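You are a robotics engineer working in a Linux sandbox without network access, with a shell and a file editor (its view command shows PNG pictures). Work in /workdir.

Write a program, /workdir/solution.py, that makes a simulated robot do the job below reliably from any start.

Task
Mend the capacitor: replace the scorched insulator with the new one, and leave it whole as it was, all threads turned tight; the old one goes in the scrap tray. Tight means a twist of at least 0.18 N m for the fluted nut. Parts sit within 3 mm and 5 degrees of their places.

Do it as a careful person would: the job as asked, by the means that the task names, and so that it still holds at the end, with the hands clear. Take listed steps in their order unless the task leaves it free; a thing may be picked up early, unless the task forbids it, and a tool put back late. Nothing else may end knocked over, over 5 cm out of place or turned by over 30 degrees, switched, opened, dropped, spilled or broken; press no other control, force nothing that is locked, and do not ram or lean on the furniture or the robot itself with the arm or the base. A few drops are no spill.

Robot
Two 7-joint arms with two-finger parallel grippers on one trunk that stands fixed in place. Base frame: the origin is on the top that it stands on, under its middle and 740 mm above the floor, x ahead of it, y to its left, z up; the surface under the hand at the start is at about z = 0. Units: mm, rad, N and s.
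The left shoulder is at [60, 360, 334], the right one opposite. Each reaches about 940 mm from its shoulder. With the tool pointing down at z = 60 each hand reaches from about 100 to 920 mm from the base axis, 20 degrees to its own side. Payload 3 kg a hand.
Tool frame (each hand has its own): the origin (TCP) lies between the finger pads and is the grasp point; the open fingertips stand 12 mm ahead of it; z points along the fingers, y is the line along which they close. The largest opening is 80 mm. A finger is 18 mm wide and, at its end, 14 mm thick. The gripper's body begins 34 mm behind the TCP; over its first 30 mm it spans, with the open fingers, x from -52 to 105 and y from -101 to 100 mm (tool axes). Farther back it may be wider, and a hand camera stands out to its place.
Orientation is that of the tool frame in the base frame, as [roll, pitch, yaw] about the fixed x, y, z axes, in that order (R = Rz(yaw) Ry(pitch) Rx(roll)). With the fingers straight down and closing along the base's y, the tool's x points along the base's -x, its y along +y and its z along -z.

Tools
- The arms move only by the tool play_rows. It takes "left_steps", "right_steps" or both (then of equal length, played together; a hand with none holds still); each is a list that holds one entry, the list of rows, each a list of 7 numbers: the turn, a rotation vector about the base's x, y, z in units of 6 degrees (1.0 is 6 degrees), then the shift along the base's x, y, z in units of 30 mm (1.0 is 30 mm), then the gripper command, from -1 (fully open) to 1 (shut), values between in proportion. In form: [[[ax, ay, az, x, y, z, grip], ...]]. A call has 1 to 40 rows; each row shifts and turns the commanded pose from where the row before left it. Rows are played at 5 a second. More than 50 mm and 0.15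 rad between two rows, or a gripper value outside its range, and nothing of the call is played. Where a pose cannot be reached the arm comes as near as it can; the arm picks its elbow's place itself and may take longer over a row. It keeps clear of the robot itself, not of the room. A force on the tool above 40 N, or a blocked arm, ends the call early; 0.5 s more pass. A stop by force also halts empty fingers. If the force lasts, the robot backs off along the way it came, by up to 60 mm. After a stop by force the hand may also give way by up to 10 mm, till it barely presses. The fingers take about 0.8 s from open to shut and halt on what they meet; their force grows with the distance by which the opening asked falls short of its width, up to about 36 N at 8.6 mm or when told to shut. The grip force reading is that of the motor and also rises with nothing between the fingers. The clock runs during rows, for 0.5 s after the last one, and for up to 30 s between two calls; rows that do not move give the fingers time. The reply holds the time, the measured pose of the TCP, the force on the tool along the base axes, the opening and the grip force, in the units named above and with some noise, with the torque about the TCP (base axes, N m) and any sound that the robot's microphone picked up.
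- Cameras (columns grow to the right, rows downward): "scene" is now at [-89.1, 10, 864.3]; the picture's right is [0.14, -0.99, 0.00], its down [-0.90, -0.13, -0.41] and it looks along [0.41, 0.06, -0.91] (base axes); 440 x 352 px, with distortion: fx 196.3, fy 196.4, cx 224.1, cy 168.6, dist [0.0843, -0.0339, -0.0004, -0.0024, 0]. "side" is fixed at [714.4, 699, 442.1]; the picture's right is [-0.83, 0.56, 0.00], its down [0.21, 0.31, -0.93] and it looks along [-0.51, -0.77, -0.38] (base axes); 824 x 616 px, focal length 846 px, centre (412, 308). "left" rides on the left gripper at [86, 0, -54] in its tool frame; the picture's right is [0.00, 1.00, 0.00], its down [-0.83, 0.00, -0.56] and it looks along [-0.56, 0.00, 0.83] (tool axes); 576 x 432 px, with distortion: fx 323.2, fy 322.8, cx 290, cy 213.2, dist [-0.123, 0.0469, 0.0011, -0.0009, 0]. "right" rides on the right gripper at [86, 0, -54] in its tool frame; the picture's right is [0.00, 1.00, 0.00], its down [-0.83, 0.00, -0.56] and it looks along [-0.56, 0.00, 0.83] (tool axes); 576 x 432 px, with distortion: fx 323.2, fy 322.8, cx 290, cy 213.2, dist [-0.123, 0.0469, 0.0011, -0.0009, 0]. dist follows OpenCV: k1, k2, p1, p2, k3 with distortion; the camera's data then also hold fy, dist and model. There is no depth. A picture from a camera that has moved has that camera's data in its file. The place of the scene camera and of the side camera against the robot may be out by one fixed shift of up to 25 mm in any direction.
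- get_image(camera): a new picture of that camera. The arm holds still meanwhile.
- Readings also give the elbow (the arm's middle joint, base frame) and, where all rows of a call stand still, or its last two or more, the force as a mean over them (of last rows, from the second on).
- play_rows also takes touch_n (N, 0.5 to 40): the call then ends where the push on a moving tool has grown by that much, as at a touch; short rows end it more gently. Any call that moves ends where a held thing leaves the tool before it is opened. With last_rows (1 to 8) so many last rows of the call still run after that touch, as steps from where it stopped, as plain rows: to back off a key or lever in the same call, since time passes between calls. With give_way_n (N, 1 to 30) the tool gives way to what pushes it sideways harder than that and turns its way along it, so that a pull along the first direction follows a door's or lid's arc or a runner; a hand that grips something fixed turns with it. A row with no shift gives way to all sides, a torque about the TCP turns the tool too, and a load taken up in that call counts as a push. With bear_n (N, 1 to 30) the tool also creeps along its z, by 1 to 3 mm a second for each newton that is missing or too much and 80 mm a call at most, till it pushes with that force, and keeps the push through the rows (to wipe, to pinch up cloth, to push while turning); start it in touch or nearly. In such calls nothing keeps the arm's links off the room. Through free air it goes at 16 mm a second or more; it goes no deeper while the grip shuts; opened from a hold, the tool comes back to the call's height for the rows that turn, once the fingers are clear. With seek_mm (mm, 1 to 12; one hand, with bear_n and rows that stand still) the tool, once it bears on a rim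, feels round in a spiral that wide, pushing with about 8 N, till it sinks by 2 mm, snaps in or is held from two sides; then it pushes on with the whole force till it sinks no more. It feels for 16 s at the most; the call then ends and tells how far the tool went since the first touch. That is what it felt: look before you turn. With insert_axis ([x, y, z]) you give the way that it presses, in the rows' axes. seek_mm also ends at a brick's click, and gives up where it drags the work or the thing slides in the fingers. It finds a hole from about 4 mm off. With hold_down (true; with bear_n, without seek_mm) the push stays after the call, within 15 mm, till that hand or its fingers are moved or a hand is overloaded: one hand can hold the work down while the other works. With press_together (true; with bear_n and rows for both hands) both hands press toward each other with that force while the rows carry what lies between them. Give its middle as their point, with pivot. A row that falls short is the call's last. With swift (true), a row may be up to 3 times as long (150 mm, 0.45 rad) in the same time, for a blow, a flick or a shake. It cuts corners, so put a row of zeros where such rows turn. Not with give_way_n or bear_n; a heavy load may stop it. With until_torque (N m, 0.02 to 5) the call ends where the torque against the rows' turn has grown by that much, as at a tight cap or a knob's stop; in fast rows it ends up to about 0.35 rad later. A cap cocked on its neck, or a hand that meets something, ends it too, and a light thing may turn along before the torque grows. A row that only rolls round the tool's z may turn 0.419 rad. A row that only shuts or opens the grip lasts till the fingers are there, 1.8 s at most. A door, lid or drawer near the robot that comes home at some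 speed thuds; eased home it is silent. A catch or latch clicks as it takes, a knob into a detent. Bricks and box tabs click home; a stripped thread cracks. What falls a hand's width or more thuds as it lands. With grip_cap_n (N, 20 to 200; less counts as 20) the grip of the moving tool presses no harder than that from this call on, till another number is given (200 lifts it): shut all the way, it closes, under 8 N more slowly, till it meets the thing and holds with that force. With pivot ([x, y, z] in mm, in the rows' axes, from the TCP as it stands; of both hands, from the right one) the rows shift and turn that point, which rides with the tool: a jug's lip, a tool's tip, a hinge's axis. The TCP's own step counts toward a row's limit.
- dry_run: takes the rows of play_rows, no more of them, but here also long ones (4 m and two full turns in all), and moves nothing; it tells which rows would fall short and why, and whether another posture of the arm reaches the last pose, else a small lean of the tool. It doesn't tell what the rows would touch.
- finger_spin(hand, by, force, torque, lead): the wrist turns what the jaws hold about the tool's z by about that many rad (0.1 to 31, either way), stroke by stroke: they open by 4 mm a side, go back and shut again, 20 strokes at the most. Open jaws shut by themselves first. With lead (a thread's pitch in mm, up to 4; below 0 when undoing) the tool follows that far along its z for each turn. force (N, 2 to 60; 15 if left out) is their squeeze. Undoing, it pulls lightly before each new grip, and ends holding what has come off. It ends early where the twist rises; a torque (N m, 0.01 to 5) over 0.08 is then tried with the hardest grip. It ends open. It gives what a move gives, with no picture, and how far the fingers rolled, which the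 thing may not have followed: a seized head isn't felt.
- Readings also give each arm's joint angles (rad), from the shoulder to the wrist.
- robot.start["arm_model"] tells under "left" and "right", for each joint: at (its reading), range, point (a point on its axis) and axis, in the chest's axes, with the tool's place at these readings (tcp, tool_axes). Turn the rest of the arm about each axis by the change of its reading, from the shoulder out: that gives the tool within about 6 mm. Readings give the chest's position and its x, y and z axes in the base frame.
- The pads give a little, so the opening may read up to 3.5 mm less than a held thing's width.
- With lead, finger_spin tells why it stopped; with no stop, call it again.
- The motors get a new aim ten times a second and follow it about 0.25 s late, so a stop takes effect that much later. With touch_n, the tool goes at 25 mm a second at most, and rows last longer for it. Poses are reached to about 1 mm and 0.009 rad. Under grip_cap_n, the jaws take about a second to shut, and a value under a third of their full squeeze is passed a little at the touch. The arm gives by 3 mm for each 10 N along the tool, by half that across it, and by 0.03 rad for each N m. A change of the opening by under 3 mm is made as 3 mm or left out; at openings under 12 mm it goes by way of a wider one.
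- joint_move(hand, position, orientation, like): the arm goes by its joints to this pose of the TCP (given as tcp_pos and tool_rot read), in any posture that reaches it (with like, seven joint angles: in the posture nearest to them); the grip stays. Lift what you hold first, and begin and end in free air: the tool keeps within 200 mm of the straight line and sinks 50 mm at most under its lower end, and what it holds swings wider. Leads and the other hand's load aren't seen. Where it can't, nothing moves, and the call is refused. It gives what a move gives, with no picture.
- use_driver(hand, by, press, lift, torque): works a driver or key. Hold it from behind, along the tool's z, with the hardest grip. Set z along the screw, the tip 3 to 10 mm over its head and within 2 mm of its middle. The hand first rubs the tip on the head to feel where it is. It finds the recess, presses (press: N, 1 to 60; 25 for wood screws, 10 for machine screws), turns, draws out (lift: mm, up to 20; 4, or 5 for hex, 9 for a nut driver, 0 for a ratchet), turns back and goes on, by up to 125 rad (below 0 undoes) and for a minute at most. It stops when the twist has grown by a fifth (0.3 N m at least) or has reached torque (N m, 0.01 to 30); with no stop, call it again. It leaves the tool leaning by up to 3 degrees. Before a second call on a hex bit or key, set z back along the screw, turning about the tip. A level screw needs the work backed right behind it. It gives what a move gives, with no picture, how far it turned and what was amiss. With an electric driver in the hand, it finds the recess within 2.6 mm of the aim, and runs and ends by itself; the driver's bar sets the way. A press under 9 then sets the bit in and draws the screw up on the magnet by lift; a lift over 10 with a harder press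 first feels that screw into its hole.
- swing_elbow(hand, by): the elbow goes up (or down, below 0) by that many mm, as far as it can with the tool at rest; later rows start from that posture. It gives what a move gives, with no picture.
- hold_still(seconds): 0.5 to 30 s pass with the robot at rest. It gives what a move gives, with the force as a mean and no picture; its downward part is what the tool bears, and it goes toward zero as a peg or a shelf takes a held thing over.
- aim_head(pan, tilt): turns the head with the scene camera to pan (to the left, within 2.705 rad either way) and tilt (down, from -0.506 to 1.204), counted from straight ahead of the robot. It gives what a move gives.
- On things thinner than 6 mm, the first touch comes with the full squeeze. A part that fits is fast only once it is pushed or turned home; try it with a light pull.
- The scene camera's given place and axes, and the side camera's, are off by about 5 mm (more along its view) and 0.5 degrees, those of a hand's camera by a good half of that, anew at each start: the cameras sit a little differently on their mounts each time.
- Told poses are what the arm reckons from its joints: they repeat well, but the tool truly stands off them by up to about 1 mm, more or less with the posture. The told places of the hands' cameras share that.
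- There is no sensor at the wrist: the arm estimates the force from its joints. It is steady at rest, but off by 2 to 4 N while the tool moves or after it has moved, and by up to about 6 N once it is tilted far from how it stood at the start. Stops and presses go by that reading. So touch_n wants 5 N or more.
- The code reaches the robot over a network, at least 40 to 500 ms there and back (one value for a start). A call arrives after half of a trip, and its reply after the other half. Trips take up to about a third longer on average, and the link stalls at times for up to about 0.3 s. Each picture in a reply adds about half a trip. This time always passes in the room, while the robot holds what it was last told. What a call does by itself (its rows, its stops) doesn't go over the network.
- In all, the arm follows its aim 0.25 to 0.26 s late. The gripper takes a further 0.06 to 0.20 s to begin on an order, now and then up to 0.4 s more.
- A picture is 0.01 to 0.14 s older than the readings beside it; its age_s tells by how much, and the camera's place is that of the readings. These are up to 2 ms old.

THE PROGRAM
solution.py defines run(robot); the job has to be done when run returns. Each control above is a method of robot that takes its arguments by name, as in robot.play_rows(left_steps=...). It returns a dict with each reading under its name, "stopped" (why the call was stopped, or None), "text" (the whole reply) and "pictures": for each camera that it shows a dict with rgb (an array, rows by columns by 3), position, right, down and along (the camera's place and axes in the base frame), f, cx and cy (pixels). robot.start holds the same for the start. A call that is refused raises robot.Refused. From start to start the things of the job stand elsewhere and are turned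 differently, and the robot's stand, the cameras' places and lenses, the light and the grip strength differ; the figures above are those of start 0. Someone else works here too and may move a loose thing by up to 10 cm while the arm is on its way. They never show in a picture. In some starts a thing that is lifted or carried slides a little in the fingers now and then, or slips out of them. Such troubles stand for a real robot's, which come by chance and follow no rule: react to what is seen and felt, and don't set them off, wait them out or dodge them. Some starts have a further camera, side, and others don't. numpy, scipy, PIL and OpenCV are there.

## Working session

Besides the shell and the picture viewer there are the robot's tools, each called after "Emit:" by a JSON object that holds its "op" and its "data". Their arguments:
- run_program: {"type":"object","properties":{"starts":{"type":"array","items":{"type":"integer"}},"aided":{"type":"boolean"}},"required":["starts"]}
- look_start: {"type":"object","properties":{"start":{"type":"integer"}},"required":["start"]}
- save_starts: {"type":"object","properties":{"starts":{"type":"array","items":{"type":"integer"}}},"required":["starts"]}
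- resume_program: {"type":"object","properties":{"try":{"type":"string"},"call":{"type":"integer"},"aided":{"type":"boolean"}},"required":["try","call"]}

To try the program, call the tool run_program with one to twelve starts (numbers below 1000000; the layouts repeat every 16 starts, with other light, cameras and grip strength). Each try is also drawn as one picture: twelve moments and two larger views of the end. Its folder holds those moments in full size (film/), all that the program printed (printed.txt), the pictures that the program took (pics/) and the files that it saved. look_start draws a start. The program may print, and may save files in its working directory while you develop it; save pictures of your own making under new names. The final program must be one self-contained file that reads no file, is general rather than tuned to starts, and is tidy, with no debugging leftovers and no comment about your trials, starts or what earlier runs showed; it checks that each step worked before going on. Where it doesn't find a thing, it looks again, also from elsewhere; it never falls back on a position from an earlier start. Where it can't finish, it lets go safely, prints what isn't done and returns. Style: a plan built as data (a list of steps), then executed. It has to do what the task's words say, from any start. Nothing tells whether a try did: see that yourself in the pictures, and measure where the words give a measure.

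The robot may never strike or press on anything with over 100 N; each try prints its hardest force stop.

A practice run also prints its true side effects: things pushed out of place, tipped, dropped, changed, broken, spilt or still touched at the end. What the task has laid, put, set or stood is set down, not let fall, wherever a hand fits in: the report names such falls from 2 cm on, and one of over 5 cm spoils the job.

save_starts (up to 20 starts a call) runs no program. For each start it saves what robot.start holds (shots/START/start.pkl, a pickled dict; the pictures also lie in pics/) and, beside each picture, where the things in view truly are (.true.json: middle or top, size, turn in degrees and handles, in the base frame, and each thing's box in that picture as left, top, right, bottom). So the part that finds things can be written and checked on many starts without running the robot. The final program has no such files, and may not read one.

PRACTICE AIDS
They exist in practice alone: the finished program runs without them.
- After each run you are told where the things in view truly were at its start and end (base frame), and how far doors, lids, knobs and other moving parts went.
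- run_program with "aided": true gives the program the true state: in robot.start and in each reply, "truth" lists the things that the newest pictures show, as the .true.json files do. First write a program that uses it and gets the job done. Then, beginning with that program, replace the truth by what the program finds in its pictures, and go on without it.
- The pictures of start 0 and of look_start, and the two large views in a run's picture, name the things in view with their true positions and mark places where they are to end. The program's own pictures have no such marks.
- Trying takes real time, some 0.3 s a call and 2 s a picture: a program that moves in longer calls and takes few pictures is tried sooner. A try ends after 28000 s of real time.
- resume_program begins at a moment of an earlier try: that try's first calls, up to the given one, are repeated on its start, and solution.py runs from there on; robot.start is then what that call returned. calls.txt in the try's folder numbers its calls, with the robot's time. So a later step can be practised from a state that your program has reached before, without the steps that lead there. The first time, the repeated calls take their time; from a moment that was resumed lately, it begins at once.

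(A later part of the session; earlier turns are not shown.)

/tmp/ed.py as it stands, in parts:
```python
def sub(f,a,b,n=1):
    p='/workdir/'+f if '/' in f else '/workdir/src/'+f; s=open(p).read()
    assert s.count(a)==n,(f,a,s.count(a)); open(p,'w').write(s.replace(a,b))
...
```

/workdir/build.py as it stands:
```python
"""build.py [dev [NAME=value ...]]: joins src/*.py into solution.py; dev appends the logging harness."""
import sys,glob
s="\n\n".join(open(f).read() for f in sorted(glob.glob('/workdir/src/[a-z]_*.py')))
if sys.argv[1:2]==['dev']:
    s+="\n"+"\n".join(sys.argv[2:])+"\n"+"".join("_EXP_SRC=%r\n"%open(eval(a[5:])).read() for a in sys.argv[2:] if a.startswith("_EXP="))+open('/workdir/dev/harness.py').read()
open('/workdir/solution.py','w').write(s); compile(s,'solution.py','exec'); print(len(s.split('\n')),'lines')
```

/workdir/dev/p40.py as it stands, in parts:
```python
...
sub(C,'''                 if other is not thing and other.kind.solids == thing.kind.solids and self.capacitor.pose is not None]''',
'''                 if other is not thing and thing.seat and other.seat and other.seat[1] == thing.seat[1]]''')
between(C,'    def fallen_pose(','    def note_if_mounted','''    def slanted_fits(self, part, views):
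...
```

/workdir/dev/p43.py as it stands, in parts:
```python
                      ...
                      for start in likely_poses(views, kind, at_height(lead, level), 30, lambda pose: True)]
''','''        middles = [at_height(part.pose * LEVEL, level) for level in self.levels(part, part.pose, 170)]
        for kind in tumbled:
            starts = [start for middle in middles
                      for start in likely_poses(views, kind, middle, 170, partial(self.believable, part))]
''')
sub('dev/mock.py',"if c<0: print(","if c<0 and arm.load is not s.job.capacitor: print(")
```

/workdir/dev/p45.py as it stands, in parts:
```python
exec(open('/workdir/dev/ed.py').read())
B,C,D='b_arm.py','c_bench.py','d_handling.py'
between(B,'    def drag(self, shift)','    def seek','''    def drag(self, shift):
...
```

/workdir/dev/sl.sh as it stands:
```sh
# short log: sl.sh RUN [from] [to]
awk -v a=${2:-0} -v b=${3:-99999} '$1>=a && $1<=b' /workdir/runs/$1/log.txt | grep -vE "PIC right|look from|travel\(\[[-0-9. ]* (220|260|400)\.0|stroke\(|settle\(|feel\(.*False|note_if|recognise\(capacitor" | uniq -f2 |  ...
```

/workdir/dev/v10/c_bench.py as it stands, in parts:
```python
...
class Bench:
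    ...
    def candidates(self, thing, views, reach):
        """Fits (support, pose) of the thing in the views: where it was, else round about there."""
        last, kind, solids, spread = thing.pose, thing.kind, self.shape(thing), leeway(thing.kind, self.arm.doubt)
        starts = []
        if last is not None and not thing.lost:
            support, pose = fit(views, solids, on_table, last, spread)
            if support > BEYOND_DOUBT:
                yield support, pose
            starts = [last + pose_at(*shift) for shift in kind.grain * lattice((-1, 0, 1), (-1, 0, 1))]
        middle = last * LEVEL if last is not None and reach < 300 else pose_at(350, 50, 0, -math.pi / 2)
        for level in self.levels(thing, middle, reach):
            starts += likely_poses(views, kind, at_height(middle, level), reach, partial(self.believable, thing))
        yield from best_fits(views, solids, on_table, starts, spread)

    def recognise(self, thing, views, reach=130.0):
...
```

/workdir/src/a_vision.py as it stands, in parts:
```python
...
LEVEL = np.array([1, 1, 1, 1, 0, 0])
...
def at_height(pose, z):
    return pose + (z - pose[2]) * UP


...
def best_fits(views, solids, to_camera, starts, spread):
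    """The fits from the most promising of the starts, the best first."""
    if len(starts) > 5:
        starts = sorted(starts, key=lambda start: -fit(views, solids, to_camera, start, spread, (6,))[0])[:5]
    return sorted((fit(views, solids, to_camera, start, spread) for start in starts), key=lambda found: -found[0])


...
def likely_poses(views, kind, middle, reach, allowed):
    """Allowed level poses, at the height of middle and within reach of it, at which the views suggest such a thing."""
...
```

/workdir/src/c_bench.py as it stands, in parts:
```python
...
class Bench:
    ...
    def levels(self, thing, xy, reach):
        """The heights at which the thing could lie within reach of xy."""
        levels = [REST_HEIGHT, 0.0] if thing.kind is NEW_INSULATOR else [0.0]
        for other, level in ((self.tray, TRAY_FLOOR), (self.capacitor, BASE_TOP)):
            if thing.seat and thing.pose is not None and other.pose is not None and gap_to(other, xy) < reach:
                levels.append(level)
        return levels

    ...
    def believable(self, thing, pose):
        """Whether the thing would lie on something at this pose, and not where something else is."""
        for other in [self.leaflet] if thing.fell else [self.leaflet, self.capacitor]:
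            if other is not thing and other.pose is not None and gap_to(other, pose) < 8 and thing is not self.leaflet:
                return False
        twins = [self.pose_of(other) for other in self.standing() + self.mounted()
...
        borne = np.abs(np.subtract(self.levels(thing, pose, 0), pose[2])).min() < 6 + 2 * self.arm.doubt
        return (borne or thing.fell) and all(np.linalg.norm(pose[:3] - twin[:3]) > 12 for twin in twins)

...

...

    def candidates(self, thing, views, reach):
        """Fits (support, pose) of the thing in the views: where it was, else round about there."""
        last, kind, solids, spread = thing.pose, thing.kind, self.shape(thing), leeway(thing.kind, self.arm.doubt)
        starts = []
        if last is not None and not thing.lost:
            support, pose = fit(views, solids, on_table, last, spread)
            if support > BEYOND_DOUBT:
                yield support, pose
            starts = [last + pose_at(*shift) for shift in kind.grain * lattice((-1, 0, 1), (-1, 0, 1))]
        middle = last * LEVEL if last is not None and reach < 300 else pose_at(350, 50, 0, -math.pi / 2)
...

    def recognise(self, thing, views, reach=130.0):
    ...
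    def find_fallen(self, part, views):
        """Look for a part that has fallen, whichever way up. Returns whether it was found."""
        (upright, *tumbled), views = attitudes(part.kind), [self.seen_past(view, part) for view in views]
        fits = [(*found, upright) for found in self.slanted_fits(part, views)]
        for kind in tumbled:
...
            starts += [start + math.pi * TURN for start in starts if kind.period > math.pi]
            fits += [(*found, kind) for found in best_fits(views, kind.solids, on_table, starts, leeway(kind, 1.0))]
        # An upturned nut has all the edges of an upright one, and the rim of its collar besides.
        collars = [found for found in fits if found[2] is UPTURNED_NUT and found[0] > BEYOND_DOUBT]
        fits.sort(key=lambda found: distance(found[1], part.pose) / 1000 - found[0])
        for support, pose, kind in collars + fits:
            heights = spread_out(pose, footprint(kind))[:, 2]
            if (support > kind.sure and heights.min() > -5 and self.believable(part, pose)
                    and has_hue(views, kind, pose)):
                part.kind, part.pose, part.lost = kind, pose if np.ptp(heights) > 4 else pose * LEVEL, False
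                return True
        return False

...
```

Emit:
{"op": "resume_program", "data": {"try": "032_start57", "call": 270, "aided": true}}

```text
start 57: the program ran to its end; ended at 572 s after 76 calls; force stops 0; side effects: none; picture: runs/040_start57/film.png
truly, at the start (base frame, mm): capacitor chassis middle [148.0, 126.0, 46.0], turned -75.0 degrees; stand-off middle [136.0, 175.0, 28.0], turned -75.0 degrees; stand-off middle [161.0, 78.0, 28.0], turned -75.0 degrees; lower plate middle [148.0, 126.0, 45.0], turned -75.0 degrees; new insulator middle [251.0, -116.0, 25.0], turned -92.0 degrees; terminal plate middle [148.0, 126.0, 72.0], turned -75.0 degrees; clamp bridge middle [148.0, 126.0, 64.0], turned -75.0 degrees; fluted nut middle [136.0, 175.0, 76.0], turned -75.0 degrees; fluted nut middle [161.0, 78.0, 76.0], turned -75.0 degrees; scorched insulator middle [148.0, 126.0, 50.0], turned -75.0 degrees; scrap top [396.0, -150.0, 4.0], turned -105.0 degrees; leaflet middle [551.0, 228.0, 133.0], turned -92.0 degrees; spares carton middle [650.0, 650.0, 85.0], turned -93.0 degrees; plate rest middle [240.0, 400.0, 11.0], turned -90.0 degrees; scrap tray middle [396.0, -150.0, 18.0], turned -105.0 degrees
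truly, at the end (base frame, mm): capacitor chassis middle [147.0, 107.0, 46.0], turned -75.0 degrees; stand-off middle [134.0, 155.0, 28.0], turned -75.0 degrees; stand-off middle [160.0, 58.0, 28.0], turned -75.0 degrees; lower plate middle [147.0, 107.0, 45.0], turned -75.0 degrees; new insulator middle [251.0, -116.0, 25.0], turned -92.0 degrees; terminal plate middle [295.0, 148.0, 19.0], turned 132.0 degrees; clamp bridge middle [308.0, 280.0, 5.0], turned 22.0 degrees; fluted nut middle [296.0, 29.0, 7.0], turned -92.0 degrees; fluted nut middle [248.0, 88.0, 7.0], turned -12.0 degrees; scorched insulator middle [147.0, 107.0, 51.0], turned -75.0 degrees; scrap top [396.0, -150.0, 4.0], turned -105.0 degrees; leaflet middle [551.0, 228.0, 133.0], turned -92.0 degrees; plate rest middle [240.0, 400.0, 11.0], turned -90.0 degrees; insulator rest middle [251.0, -116.0, 11.0], turned -92.0 degrees; scrap tray middle [396.0, -150.0, 18.0], turned -105.0 degrees
stopped early
calls 76 clock 572 real 116
```

```bash
cd /workdir; bash dev/sl.sh 040_start57 0 90; python3 build.py dev "_STATE='/workdir/dev/state_032_start51_160.pkl'" "_STOP='take off second nut'"
```

```text
   0    0.0 FROM STATE 447.8 447.8 [277.9, 254.2, 104.9] [277.6, 254.4, 104.8]
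   0    0.0 recover()
   0    0.0  track_down(clamp bridge)
   4  450.9   LOST TRUTH clamp bridge [([277.0, 253.0, 14.0], -9.0, 90)]
  12  464.5   find_fallen(clamp bridge,(view,view,view)) -> True 0.90[276.4 252.7 0.4 -0.168] 0.65[298.1 249.0 0.4 -0.168] tipping (0, 0.5) [276.4 252.7 0.4 -0.168]
  12  464.5 ===== take off clamp bridge real 18 cpu 7
  12  464.5 approach(clamp bridge)
  13  464.5  choose(arr(665, 6),arr(665,),grip the clamp bridge) -> [276.4 252.7 30.0 -0.168] cheapest 0
  16  474.5  travel([276.4 252.7 125.0 -0.168]) -> None at [275.6 252.4 125.7 -0.170 -0.003 0.000] q [1.44, 0.58, -0.23, 1.82, 0.18, 0.76, 1.29]
  17  474.5  recognise(clamp bridge,(view)) -> True 0.94[277.0 252.5 -0.3 -0.171] TRUE d=[ 0.  -0.5] dz=-0 dyaw=-1 tilt=90
  20  479.8  recognise(clamp bridge,(view)) -> True 0.94[277.1 252.4 -0.6 -0.170] TRUE d=[ 0.1 -0.6] dz=-1 dyaw=-1 tilt=90
  25  487.7 lift_off(clamp bridge)
  25  487.7  take_up(clamp bridge) -> None hold [-0.7 -0.0 -29.4 0.000 0.003 -0.000] w 9.4 f 37.6
  27  489.9 UNEXPECTED clamp bridge [277.0, 252.0, 39.0] yaw -10.0 tilt 90 was [277. 253.  14.]
  27  489.9 check_hold(view) -> True 0.92[-0.9 -0.2 -29.9 -0.000 0.010 0.001] hold [-0.9 -0.2 -29.9 -0.000 0.010 0.001] TRUE d=[-0.4 -0. ] dz=-0 dyaw=0 tilt=90
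  27  489.9 lay_aside(clamp bridge)
  28  489.9  choose(arr(2203, 6),arr(2203,),lay the clamp bridge aside) -> [314.3 267.3 28.7 0.411 -0.009 0.499] cheapest 43
  28  489.9  set_down([314.3 267.3 28.7 0.411 -0.009 0.499],0.00)
  31  495.9   travel([314.3 267.3 58.7 0.411 -0.009 0.499]) -> None at [314.3 267.4 74.2 0.412 -0.012 0.499] q [0.78, 0.72, 0.42, 1.91, 0.46, 0.26, 0.21]
  32  495.9   UNEXPECTED clamp bridge [311.0, 274.0, 61.0] yaw 24.0 tilt 61 was [277. 252.  39.]
  32  495.9   check_hold(view) -> True 0.77[-0.9 -0.2 -30.4 -0.001 0.012 0.001] hold [-0.9 -0.2 -30.4 -0.001 0.012 0.001] TRUE d=[-3.   6.4] dz=0 dyaw=-0 tilt=61
  34  501.5   feel(20.31,pace=1.50,force=6.50) -> True at [314.5 268.0 28.1 0.412 -0.007 0.502] F [0.0, 2.3, 0.6]
  34  501.5   touch_down(29.31) -> -1.21 
  38  507.0  track_down(clamp bridge)
  42  510.2   LOST TRUTH clamp bridge [([308.0, 280.0, 5.0], 22.0, 0)]
  50  523.7   JOINT_MOVE {} [] [321.4, 323.6, 219.7] 24.4 [1.154, 0.689, 0.072, 1.347, -0.045, 1.11, -3.187]
  51  523.7   LOST TRUTH clamp bridge [([308.0, 280.0, 5.0], 22.0, 0)]
  51  523.7   find_fallen(clamp bridge,(view,view,view)) -> True 0.98[307.6 279.4 0.8 0.389 0.004 -0.009] 0.52[310.1 272.7 -3.4 0.387] tipping (0, 0) [307.6 279.4 0.8 0.389]
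  51  523.7 ===== take off terminal plate real 73 cpu 15
  51  523.7 approach(terminal plate)
  52  523.7  choose(arr(321, 6),arr(321,),grip the terminal plate) -> [147.3 106.3 73.2 4.733] cheapest 0
  55  535.8  travel([147.3 106.3 168.2 4.733]) -> None at [146.9 105.5 168.1 4.732 -0.002 0.002] q [1.14, 0.06, 0.25, 2.48, -0.03, 0.6, -3.33]
  63  548.0 lift_off(terminal plate)
  63  548.0  take_up(terminal plate) -> None hold [-0.2 -0.0 -19.5 0.233 0.002 -0.000] w 13.6 f 37.9
  65  551.5 check_hold(view) -> True 0.93[0.7 -0.2 -19.6 0.237 -0.021 -0.004] hold [0.7 -0.2 -19.6 0.237 -0.021 -0.004] TRUE d=[0.1 0.2] dz=0 dyaw=-0 tilt=0
  65  551.5 lay_aside(terminal plate)
  66  551.5  choose(arr(1916, 6),arr(1916,),lay the terminal plate aside) -> [295.9 147.7 19.6 2.076 0.021 -0.001] cheapest 29
  66  551.5  set_down([295.9 147.7 19.6 2.076 0.021 -0.001],0.00)
  69  560.6   travel([295.9 147.7 49.6 2.076 0.021 -0.001]) -> None at [296.2 147.8 64.2 2.079 0.021 -0.004] q [1.38, 0.51, -0.22, 2.16, 0.18, 0.5, -1.06]
  70  560.6   check_hold(view) -> True 0.92[0.5 -0.2 -19.6 0.225 -0.010 -0.001] hold [0.5 -0.2 -19.6 0.225 -0.010 -0.001] TRUE d=[ 0.3 -0. ] dz=1 dyaw=0 tilt=1
  72  566.0   feel(11.39,pace=1.50,force=6.50) -> True at [295.5 148.5 19.8 2.079 0.012 -0.003] F [-1.6, 1.5, 0.1]
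  72  566.0   touch_down(20.39) -> -0.59 
  76  571.5 ===== scrap scorched insulator real 116 cpu 17
  76  571.5 END real 116
2237 lines
```

Emit:
{"op": "resume_program", "data": {"try": "032_start51", "call": 162, "aided": true}}

```text
start 51: the program ran to its end; ended at 339 s after 82 calls; force stops 0; side effects: none; picture: runs/041_start51/film.png
truly, at the start (base frame, mm): capacitor chassis middle [182.0, 147.0, 46.0], turned -83.0 degrees; stand-off middle [176.0, 196.0, 28.0], turned -83.0 degrees; stand-off middle [188.0, 97.0, 28.0], turned -83.0 degrees; new insulator middle [192.0, -78.0, 25.0], turned -68.0 degrees; terminal plate middle [182.0, 147.0, 72.0], turned -83.0 degrees; clamp bridge middle [182.0, 147.0, 64.0], turned -83.0 degrees; fluted nut middle [176.0, 196.0, 76.0], turned -83.0 degrees; fluted nut middle [188.0, 97.0, 76.0], turned -83.0 degrees; scorched insulator middle [182.0, 147.0, 50.0], turned -83.0 degrees; scrap top [366.0, -123.0, 4.0], turned -87.0 degrees; leaflet middle [466.0, 253.0, 133.0], turned -80.0 degrees; spares carton middle [650.0, 650.0, 85.0], turned -93.0 degrees; scrap tray middle [366.0, -123.0, 18.0], turned -87.0 degrees; plate rest middle [240.0, 400.0, 11.0], turned -90.0 degrees
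truly, at the end (base frame, mm): capacitor chassis middle [211.0, 147.0, 46.0], turned -83.0 degrees; stand-off middle [205.0, 196.0, 28.0], turned -83.0 degrees; stand-off middle [217.0, 97.0, 28.0], turned -83.0 degrees; new insulator middle [192.0, -78.0, 25.0], turned -68.0 degrees; terminal plate middle [211.0, 147.0, 72.0], turned -83.0 degrees; clamp bridge middle [211.0, 147.0, 64.0], turned -83.0 degrees; fluted nut middle [551.0, -100.0, 7.0], turned -56.0 degrees; fluted nut middle [217.0, 97.0, 76.0], turned -83.0 degrees; scorched insulator middle [211.0, 147.0, 50.0], turned -83.0 degrees; scrap top [366.0, -123.0, 4.0], turned -87.0 degrees; scrap tray middle [366.0, -123.0, 18.0], turned -87.0 degrees; insulator rest middle [192.0, -78.0, 11.0], turned -68.0 degrees; leaflet middle [466.0, 253.0, 133.0], turned -80.0 degrees
take off first nut: the jaws did not shut on the first nut
stopped early
calls 82 clock 339 real 101
```

```bash
cd /workdir; bash dev/sl.sh 041_start51 0 90
```

```text
   0    0.0 FROM STATE 232.8 232.8 [245.3, 31.6, 149.0] [245.4, 32.0, 149.1]
   0    0.0 recover()
   0    0.0  track_down(first nut)
   4  235.2   LOST TRUTH first nut [([254.0, -39.0, 13.0], -172.0, 90), ([217.0, 97.0, 76.0], -83.0, 0)]
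  12  250.0   JOINT_MOVE {} [] [199.8, 33.6, 219.8] 36.0 [1.265, -0.211, -0.037, 2.628, -0.012, 0.728, 1.269]
  13  250.0   LOST TRUTH first nut [([254.0, -39.0, 13.0], -172.0, 90), ([217.0, 97.0, 76.0], -83.0, 0)]
  13  250.0   find_fallen(first nut,(view,view,view)) -> True 0.81[254.2 -42.6 0.2 4.860] 0.72[253.6 -39.9 1.2 8.059] tipping (0.7, 0) [254.2 -42.6 0.2 4.860]
  13  250.0 ===== take off first nut real 21 cpu 7
  13  250.0 approach(first nut)
  14  250.0  choose(arr(105, 6),arr(105,),grip the first nut) -> [254.2 -42.6 21.9 1.719 0.250 0.000] cheapest 130
  17  261.0  travel([254.2 -42.6 116.9 1.719 0.250 0.000]) -> None at [254.4 -42.5 117.7 1.716 0.253 -0.000] q [1.24, 0.02, -0.18, 2.68, -0.25, 0.66, -0.44]
  18  261.0  recognise(first nut,(view)) -> True 0.60[255.0 -43.3 0.1 5.127] 0.55[254.9 -44.9 4.7 4.841] TRUE d=[ 1.  -4.3] dz=-0 dyaw=-74 tilt=90
  19  261.0  choose(arr(105, 6),arr(105,),grip the first nut) -> [255.0 -43.3 21.9 1.985 0.250 0.000] cheapest 130
  22  265.1  travel([255.0 -43.3 116.9 1.985 0.250 0.000]) -> None at [254.7 -43.3 117.5 1.987 0.253 -0.001] q [1.24, 0.0, -0.17, 2.7, -0.35, 0.62, -0.62]
  23  265.1  recognise(first nut,(view)) -> True 0.67[253.7 -41.4 -0.0 4.865] 0.54[255.4 -43.6 4.2 4.984] TRUE d=[-0.3 -2.4] dz=-1 dyaw=-89 tilt=90
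  24  265.1  choose(arr(105, 6),arr(105,),grip the first nut) -> [253.7 -41.4 21.9 1.724 0.250 0.000] cheapest 130
  27  269.0  travel([253.7 -41.4 116.9 1.724 0.250 0.000]) -> None at [253.9 -41.3 117.4 1.726 0.253 0.001] q [1.23, 0.02, -0.16, 2.67, -0.25, 0.66, -0.45]
  28  269.0  recognise(first nut,(view)) -> True 0.67[256.2 -47.6 14.1 1.953] 0.60[255.2 -43.8 0.2 5.131] TRUE d=[ 2.2 -8.6] dz=14 dyaw=-76 tilt=90
  29  269.0  choose(arr(105, 6),arr(105,),grip the first nut) -> [256.2 -47.6 34.1 1.953] cheapest 20
  32  273.3  travel([256.2 -47.6 129.1 1.953]) -> None at [256.7 -48.3 129.4 1.952 -0.003 -0.002] q [1.22, -0.1, -0.22, 2.83, -0.05, 0.4, -0.91]
  33  273.3  recognise(first nut,(view)) -> True 0.73[255.6 -47.8 13.8 1.956] 0.71[257.2 -48.3 13.9 1.781] TRUE d=[ 1.6 -8.8] dz=13 dyaw=-76 tilt=90
  36  278.6  recognise(first nut,(view)) -> True 0.57[259.1 -50.4 13.4 2.057] 0.51[256.0 -45.7 3.9 2.000] TRUE d=[  5.1 -11.4] dz=13 dyaw=-70 tilt=90
  42  288.0 recover()
  43  289.4 approach(first nut)
  44  289.4  choose(arr(105, 6),arr(105,),grip the first nut) -> [259.1 -50.4 33.4 2.057] cheapest 20
  47  292.5  travel([259.1 -50.4 128.4 2.057]) -> None at [259.4 -51.3 128.9 2.056 -0.000 0.001] q [1.28, -0.1, -0.3, 2.83, -0.07, 0.41, -1.01]
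  48  292.5  recognise(first nut,(view)) -> True 0.63[260.2 -44.5 13.3 2.002] 0.59[258.5 -41.1 4.3 -0.954] TRUE d=[ 4.2 -8.5] dz=14 dyaw=-87 tilt=90
  51  297.8  recognise(first nut,(view)) -> True 0.74[258.6 -41.2 4.2 2.048] 0.69[260.8 -47.8 13.3 2.061] TRUE d=[ 2.6 -5.2] dz=5 dyaw=-85 tilt=90
  57  306.0 lift_off(first nut)
  57  306.0  take_up(first nut) -> None hold [-0.4 -0.0 -20.0 0.000] w 24.3 f 32.1
  59  308.1 UNEXPECTED fluted nut [256.0, -36.0, 38.0] yaw -158.0 tilt 90 was [217.  97.  76.]
  59  308.1 check_hold(view) -> True 0.71[3.8 -0.4 -22.5 0.000 -0.013 0.001] hold [3.8 -0.4 -22.5 0.000 -0.013 0.001] TRUE d=[ 0.7 -1.5] dz=2 dyaw=-85 tilt=90
  59  308.1 lay_aside(first nut)
  60  308.1  choose(arr(2427, 6),arr(2427,),lay the first nut aside) -> [560.7 -112.4 24.1 2.801 0.713 -0.001] cheapest 70
  60  308.1  set_down([560.7 -112.4 24.1 2.801 0.713 -0.001],0.00)
  63  314.2   travel([560.7 -112.4 54.1 2.801 0.713 -0.001]) -> None at [560.6 -112.7 69.1 2.802 0.707 -0.000] q [1.32, 0.68, -0.86, 2.23, -1.37, 0.09, -0.76]
  64  314.2   UNEXPECTED fluted nut [564.0, -114.0, 56.0] yaw -42.0 tilt 50 was [256. -36.  38.]
  64  314.2   check_hold(view) -> True 0.77[5.6 -0.3 -24.3 -0.001 -0.012 0.001] hold [5.6 -0.3 -24.3 -0.001 -0.012 0.001] TRUE d=[ 7.6 -2.2] dz=3 dyaw=22 tilt=50
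  66  319.2   feel(17.59,pace=1.50,force=6.50) -> True at [561.1 -112.7 24.8 2.800 0.711 0.001] F [-0.1, 1.2, 0.3]
  66  319.2   touch_down(26.59) -> -1.79 
  70  323.8  track_down(first nut)
  74  326.4   UNEXPECTED fluted nut [551.0, -100.0, 7.0] yaw -56.0 tilt 0 was [ 564. -114.   56.]
  74  326.4   LOST TRUTH first nut [([551.0, -100.0, 7.0], -56.0, 0), ([217.0, 97.0, 76.0], -83.0, 0)]
  82  339.1   find_fallen(first nut,(view,view,view)) -> True 0.91[550.6 -100.6 0.7 2.798] 0.62[550.6 -100.7 4.0 2.798] tipping (0, 0) [550.6 -100.6 0.7 2.798]
  82  339.1 ===== take off second nut real 101 cpu 20
  82  339.1 END real 101
```

```bash
cd /workdir; cat > dev/p46.py <<'EOF'
exec(open('/workdir/dev/ed.py').read())
C='c_bench.py'
sub(C,'''    def candidates(self, thing, views, reach):''','''    def lying_poses(self, thing, views, middle, reach):
        """Poses within reach of middle at which the views suggest the thing, lying level on whatever is there."""
        def allowed(pose):
            return pose[2] in self.levels(thing, pose, 10) and self.believable(thing, pose)

        return [pose for level in self.levels(thing, middle, reach)
                for pose in likely_poses(views, thing.kind, at_height(middle, level), reach, allowed)]

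    def candidates(self, thing, views, reach):''')
sub(C,'''        for level in self.levels(thing, middle, reach):
            starts += likely_poses(views, kind, at_height(middle, level), reach, partial(self.believable, thing))
        yield from best_fits(views, solids, on_table, starts, spread)
''','''        yield from best_fits(views, solids, on_table, starts + self.lying_poses(thing, views, middle, reach), spread)
''')
sub(C,'''        middles = [at_height(part.pose * LEVEL, level) for level in self.levels(part, part.pose, 170)]
        for kind in tumbled:
            starts = [start for middle in middles
                      for start in likely_poses(views, kind, middle, 170, partial(self.believable, part))]
''','''        for kind in tumbled:
            starts = self.lying_poses(replace(part, kind=kind), views, part.pose * LEVEL, 170)
''')
sub(C,'''                 if other is not thing and thing.seat and other.seat and other.seat[1] == thing.seat[1]]''',
'''                 if other.name != thing.name and thing.seat and other.seat and other.seat[1] == thing.seat[1]]''')
EOF
python3 dev/p46.py; export OMP_NUM_THREADS=1; timeout 550 python3 dev/t40.py > dev/t40b.out; diff <(awk '{print $1,$2,$3}' dev/t40.out) <(awk '{print $1,$2,$3}' dev/t40b.out); grep -E "NUT_ON" dev/t40b.out; wc -l dev/t40b.out
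```

```text
3251 160 NUT_ON_EDGE    e[-0.1 -0.7 -0.8] yaw 1.71 true z13.0 t90  0.62 0.55 0.78 rev 0.76 5s
3251 307 NUT_ON_EDGE    e[-0.7 -0.6 -0.4] yaw 2.22 true z13.0 t90  0.57 0.46 0.87 rev 0.64 5s
58 dev/t40b.out
```

```bash
cd /workdir; export OMP_NUM_THREADS=1; timeout 570 python3 dev/mock.py
```

```text
0 ok calls 529 rows 2244 minclear 22 cpu 16
1 ok calls 530 rows 2227 minclear 21 cpu 16
2 ok calls 529 rows 2183 minclear 4 cpu 16
3 ok calls 566 rows 2429 minclear 13 cpu 18
4 ok calls 531 rows 2247 minclear 16 cpu 16
5 ok calls 528 rows 2296 minclear 16 cpu 15
6 ok calls 569 rows 2377 minclear -16 cpu 22
7 ok calls 567 rows 2321 minclear 19 cpu 20
8 ok calls 554 rows 2337 minclear 17 cpu 17
9 ok calls 550 rows 2272 minclear 13 cpu 18
10 ok calls 567 rows 2331 minclear 4 cpu 21
11 ok calls 548 rows 2306 minclear 10 cpu 19
12 ok calls 567 rows 2348 minclear 8 cpu 20
13 ok calls 530 rows 2259 minclear 24 cpu 17
14 ok calls 549 rows 2290 minclear 11 cpu 18
15 ok calls 569 rows 2349 minclear 1 cpu 21
```

```bash
cd /workdir; ls; wc -l src/*.py; cat build.py; ls dev | head -80
```

```text
build.py
dev
pics
runs
shots
solution.py
src
start0
   609 src/a_vision.py
   360 src/b_arm.py
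   422 src/c_bench.py
   389 src/d_handling.py
   254 src/e_job.py
  2034 total
"""build.py [dev [NAME=value ...]]: joins src/*.py into solution.py; dev appends the logging harness."""
import sys,glob
s="\n\n".join(open(f).read() for f in sorted(glob.glob('/workdir/src/[a-z]_*.py')))
if sys.argv[1:2]==['dev']:
    s+="\n"+"\n".join(sys.argv[2:])+"\n"+"".join("_EXP_SRC=%r\n"%open(eval(a[5:])).read() for a in sys.argv[2:] if a.startswith("_EXP="))+open('/workdir/dev/harness.py').read()
open('/workdir/solution.py','w').write(s); compile(s,'solution.py','exec'); print(len(s.split('\n')),'lines')
a.png
a_vision_v1.py
bench0.pkl
bench1.pkl
bench10.pkl
bench11.pkl
bench12.pkl
bench13.pkl
bench14.pkl
bench15.pkl
bench2.pkl
bench3.pkl
bench4.pkl
bench5.pkl
bench6.pkl
bench7.pkl
bench8.pkl
bench9.pkl
casts.pkl
colours.py
e20.py
e21.py
e30.py
e31.py
e40.py
e50.py
ed.py
exp10.py
exp11.py
exp12.py
exp13.py
exp14.py
fitcol.py
fitcol2.py
harness.py
hues.pkl
inc.sh
kin.py
layouts.py
lg.sh
lib0.py
lib1.py
mock.py
mont.py
mount0.pkl
mp.py
o.png
off.py
p1.py
p2.py
p3.py
p4.py
p40.py
p41.py
p42.py
p43.py
p44.py
p45.py
p46.py
rd.py
rp.py
show.py
sl.sh
state.py
state_032_start51_160.pkl
state_032_start57_268.pkl
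state_035_start106_266.pkl
state_035_start209_552.pkl
t1.py
t10.py
t11.py
t12.py
t13.py
t14.py
t15.py
t2.py
t20.py
t21.py
t22.py
t23.py
```

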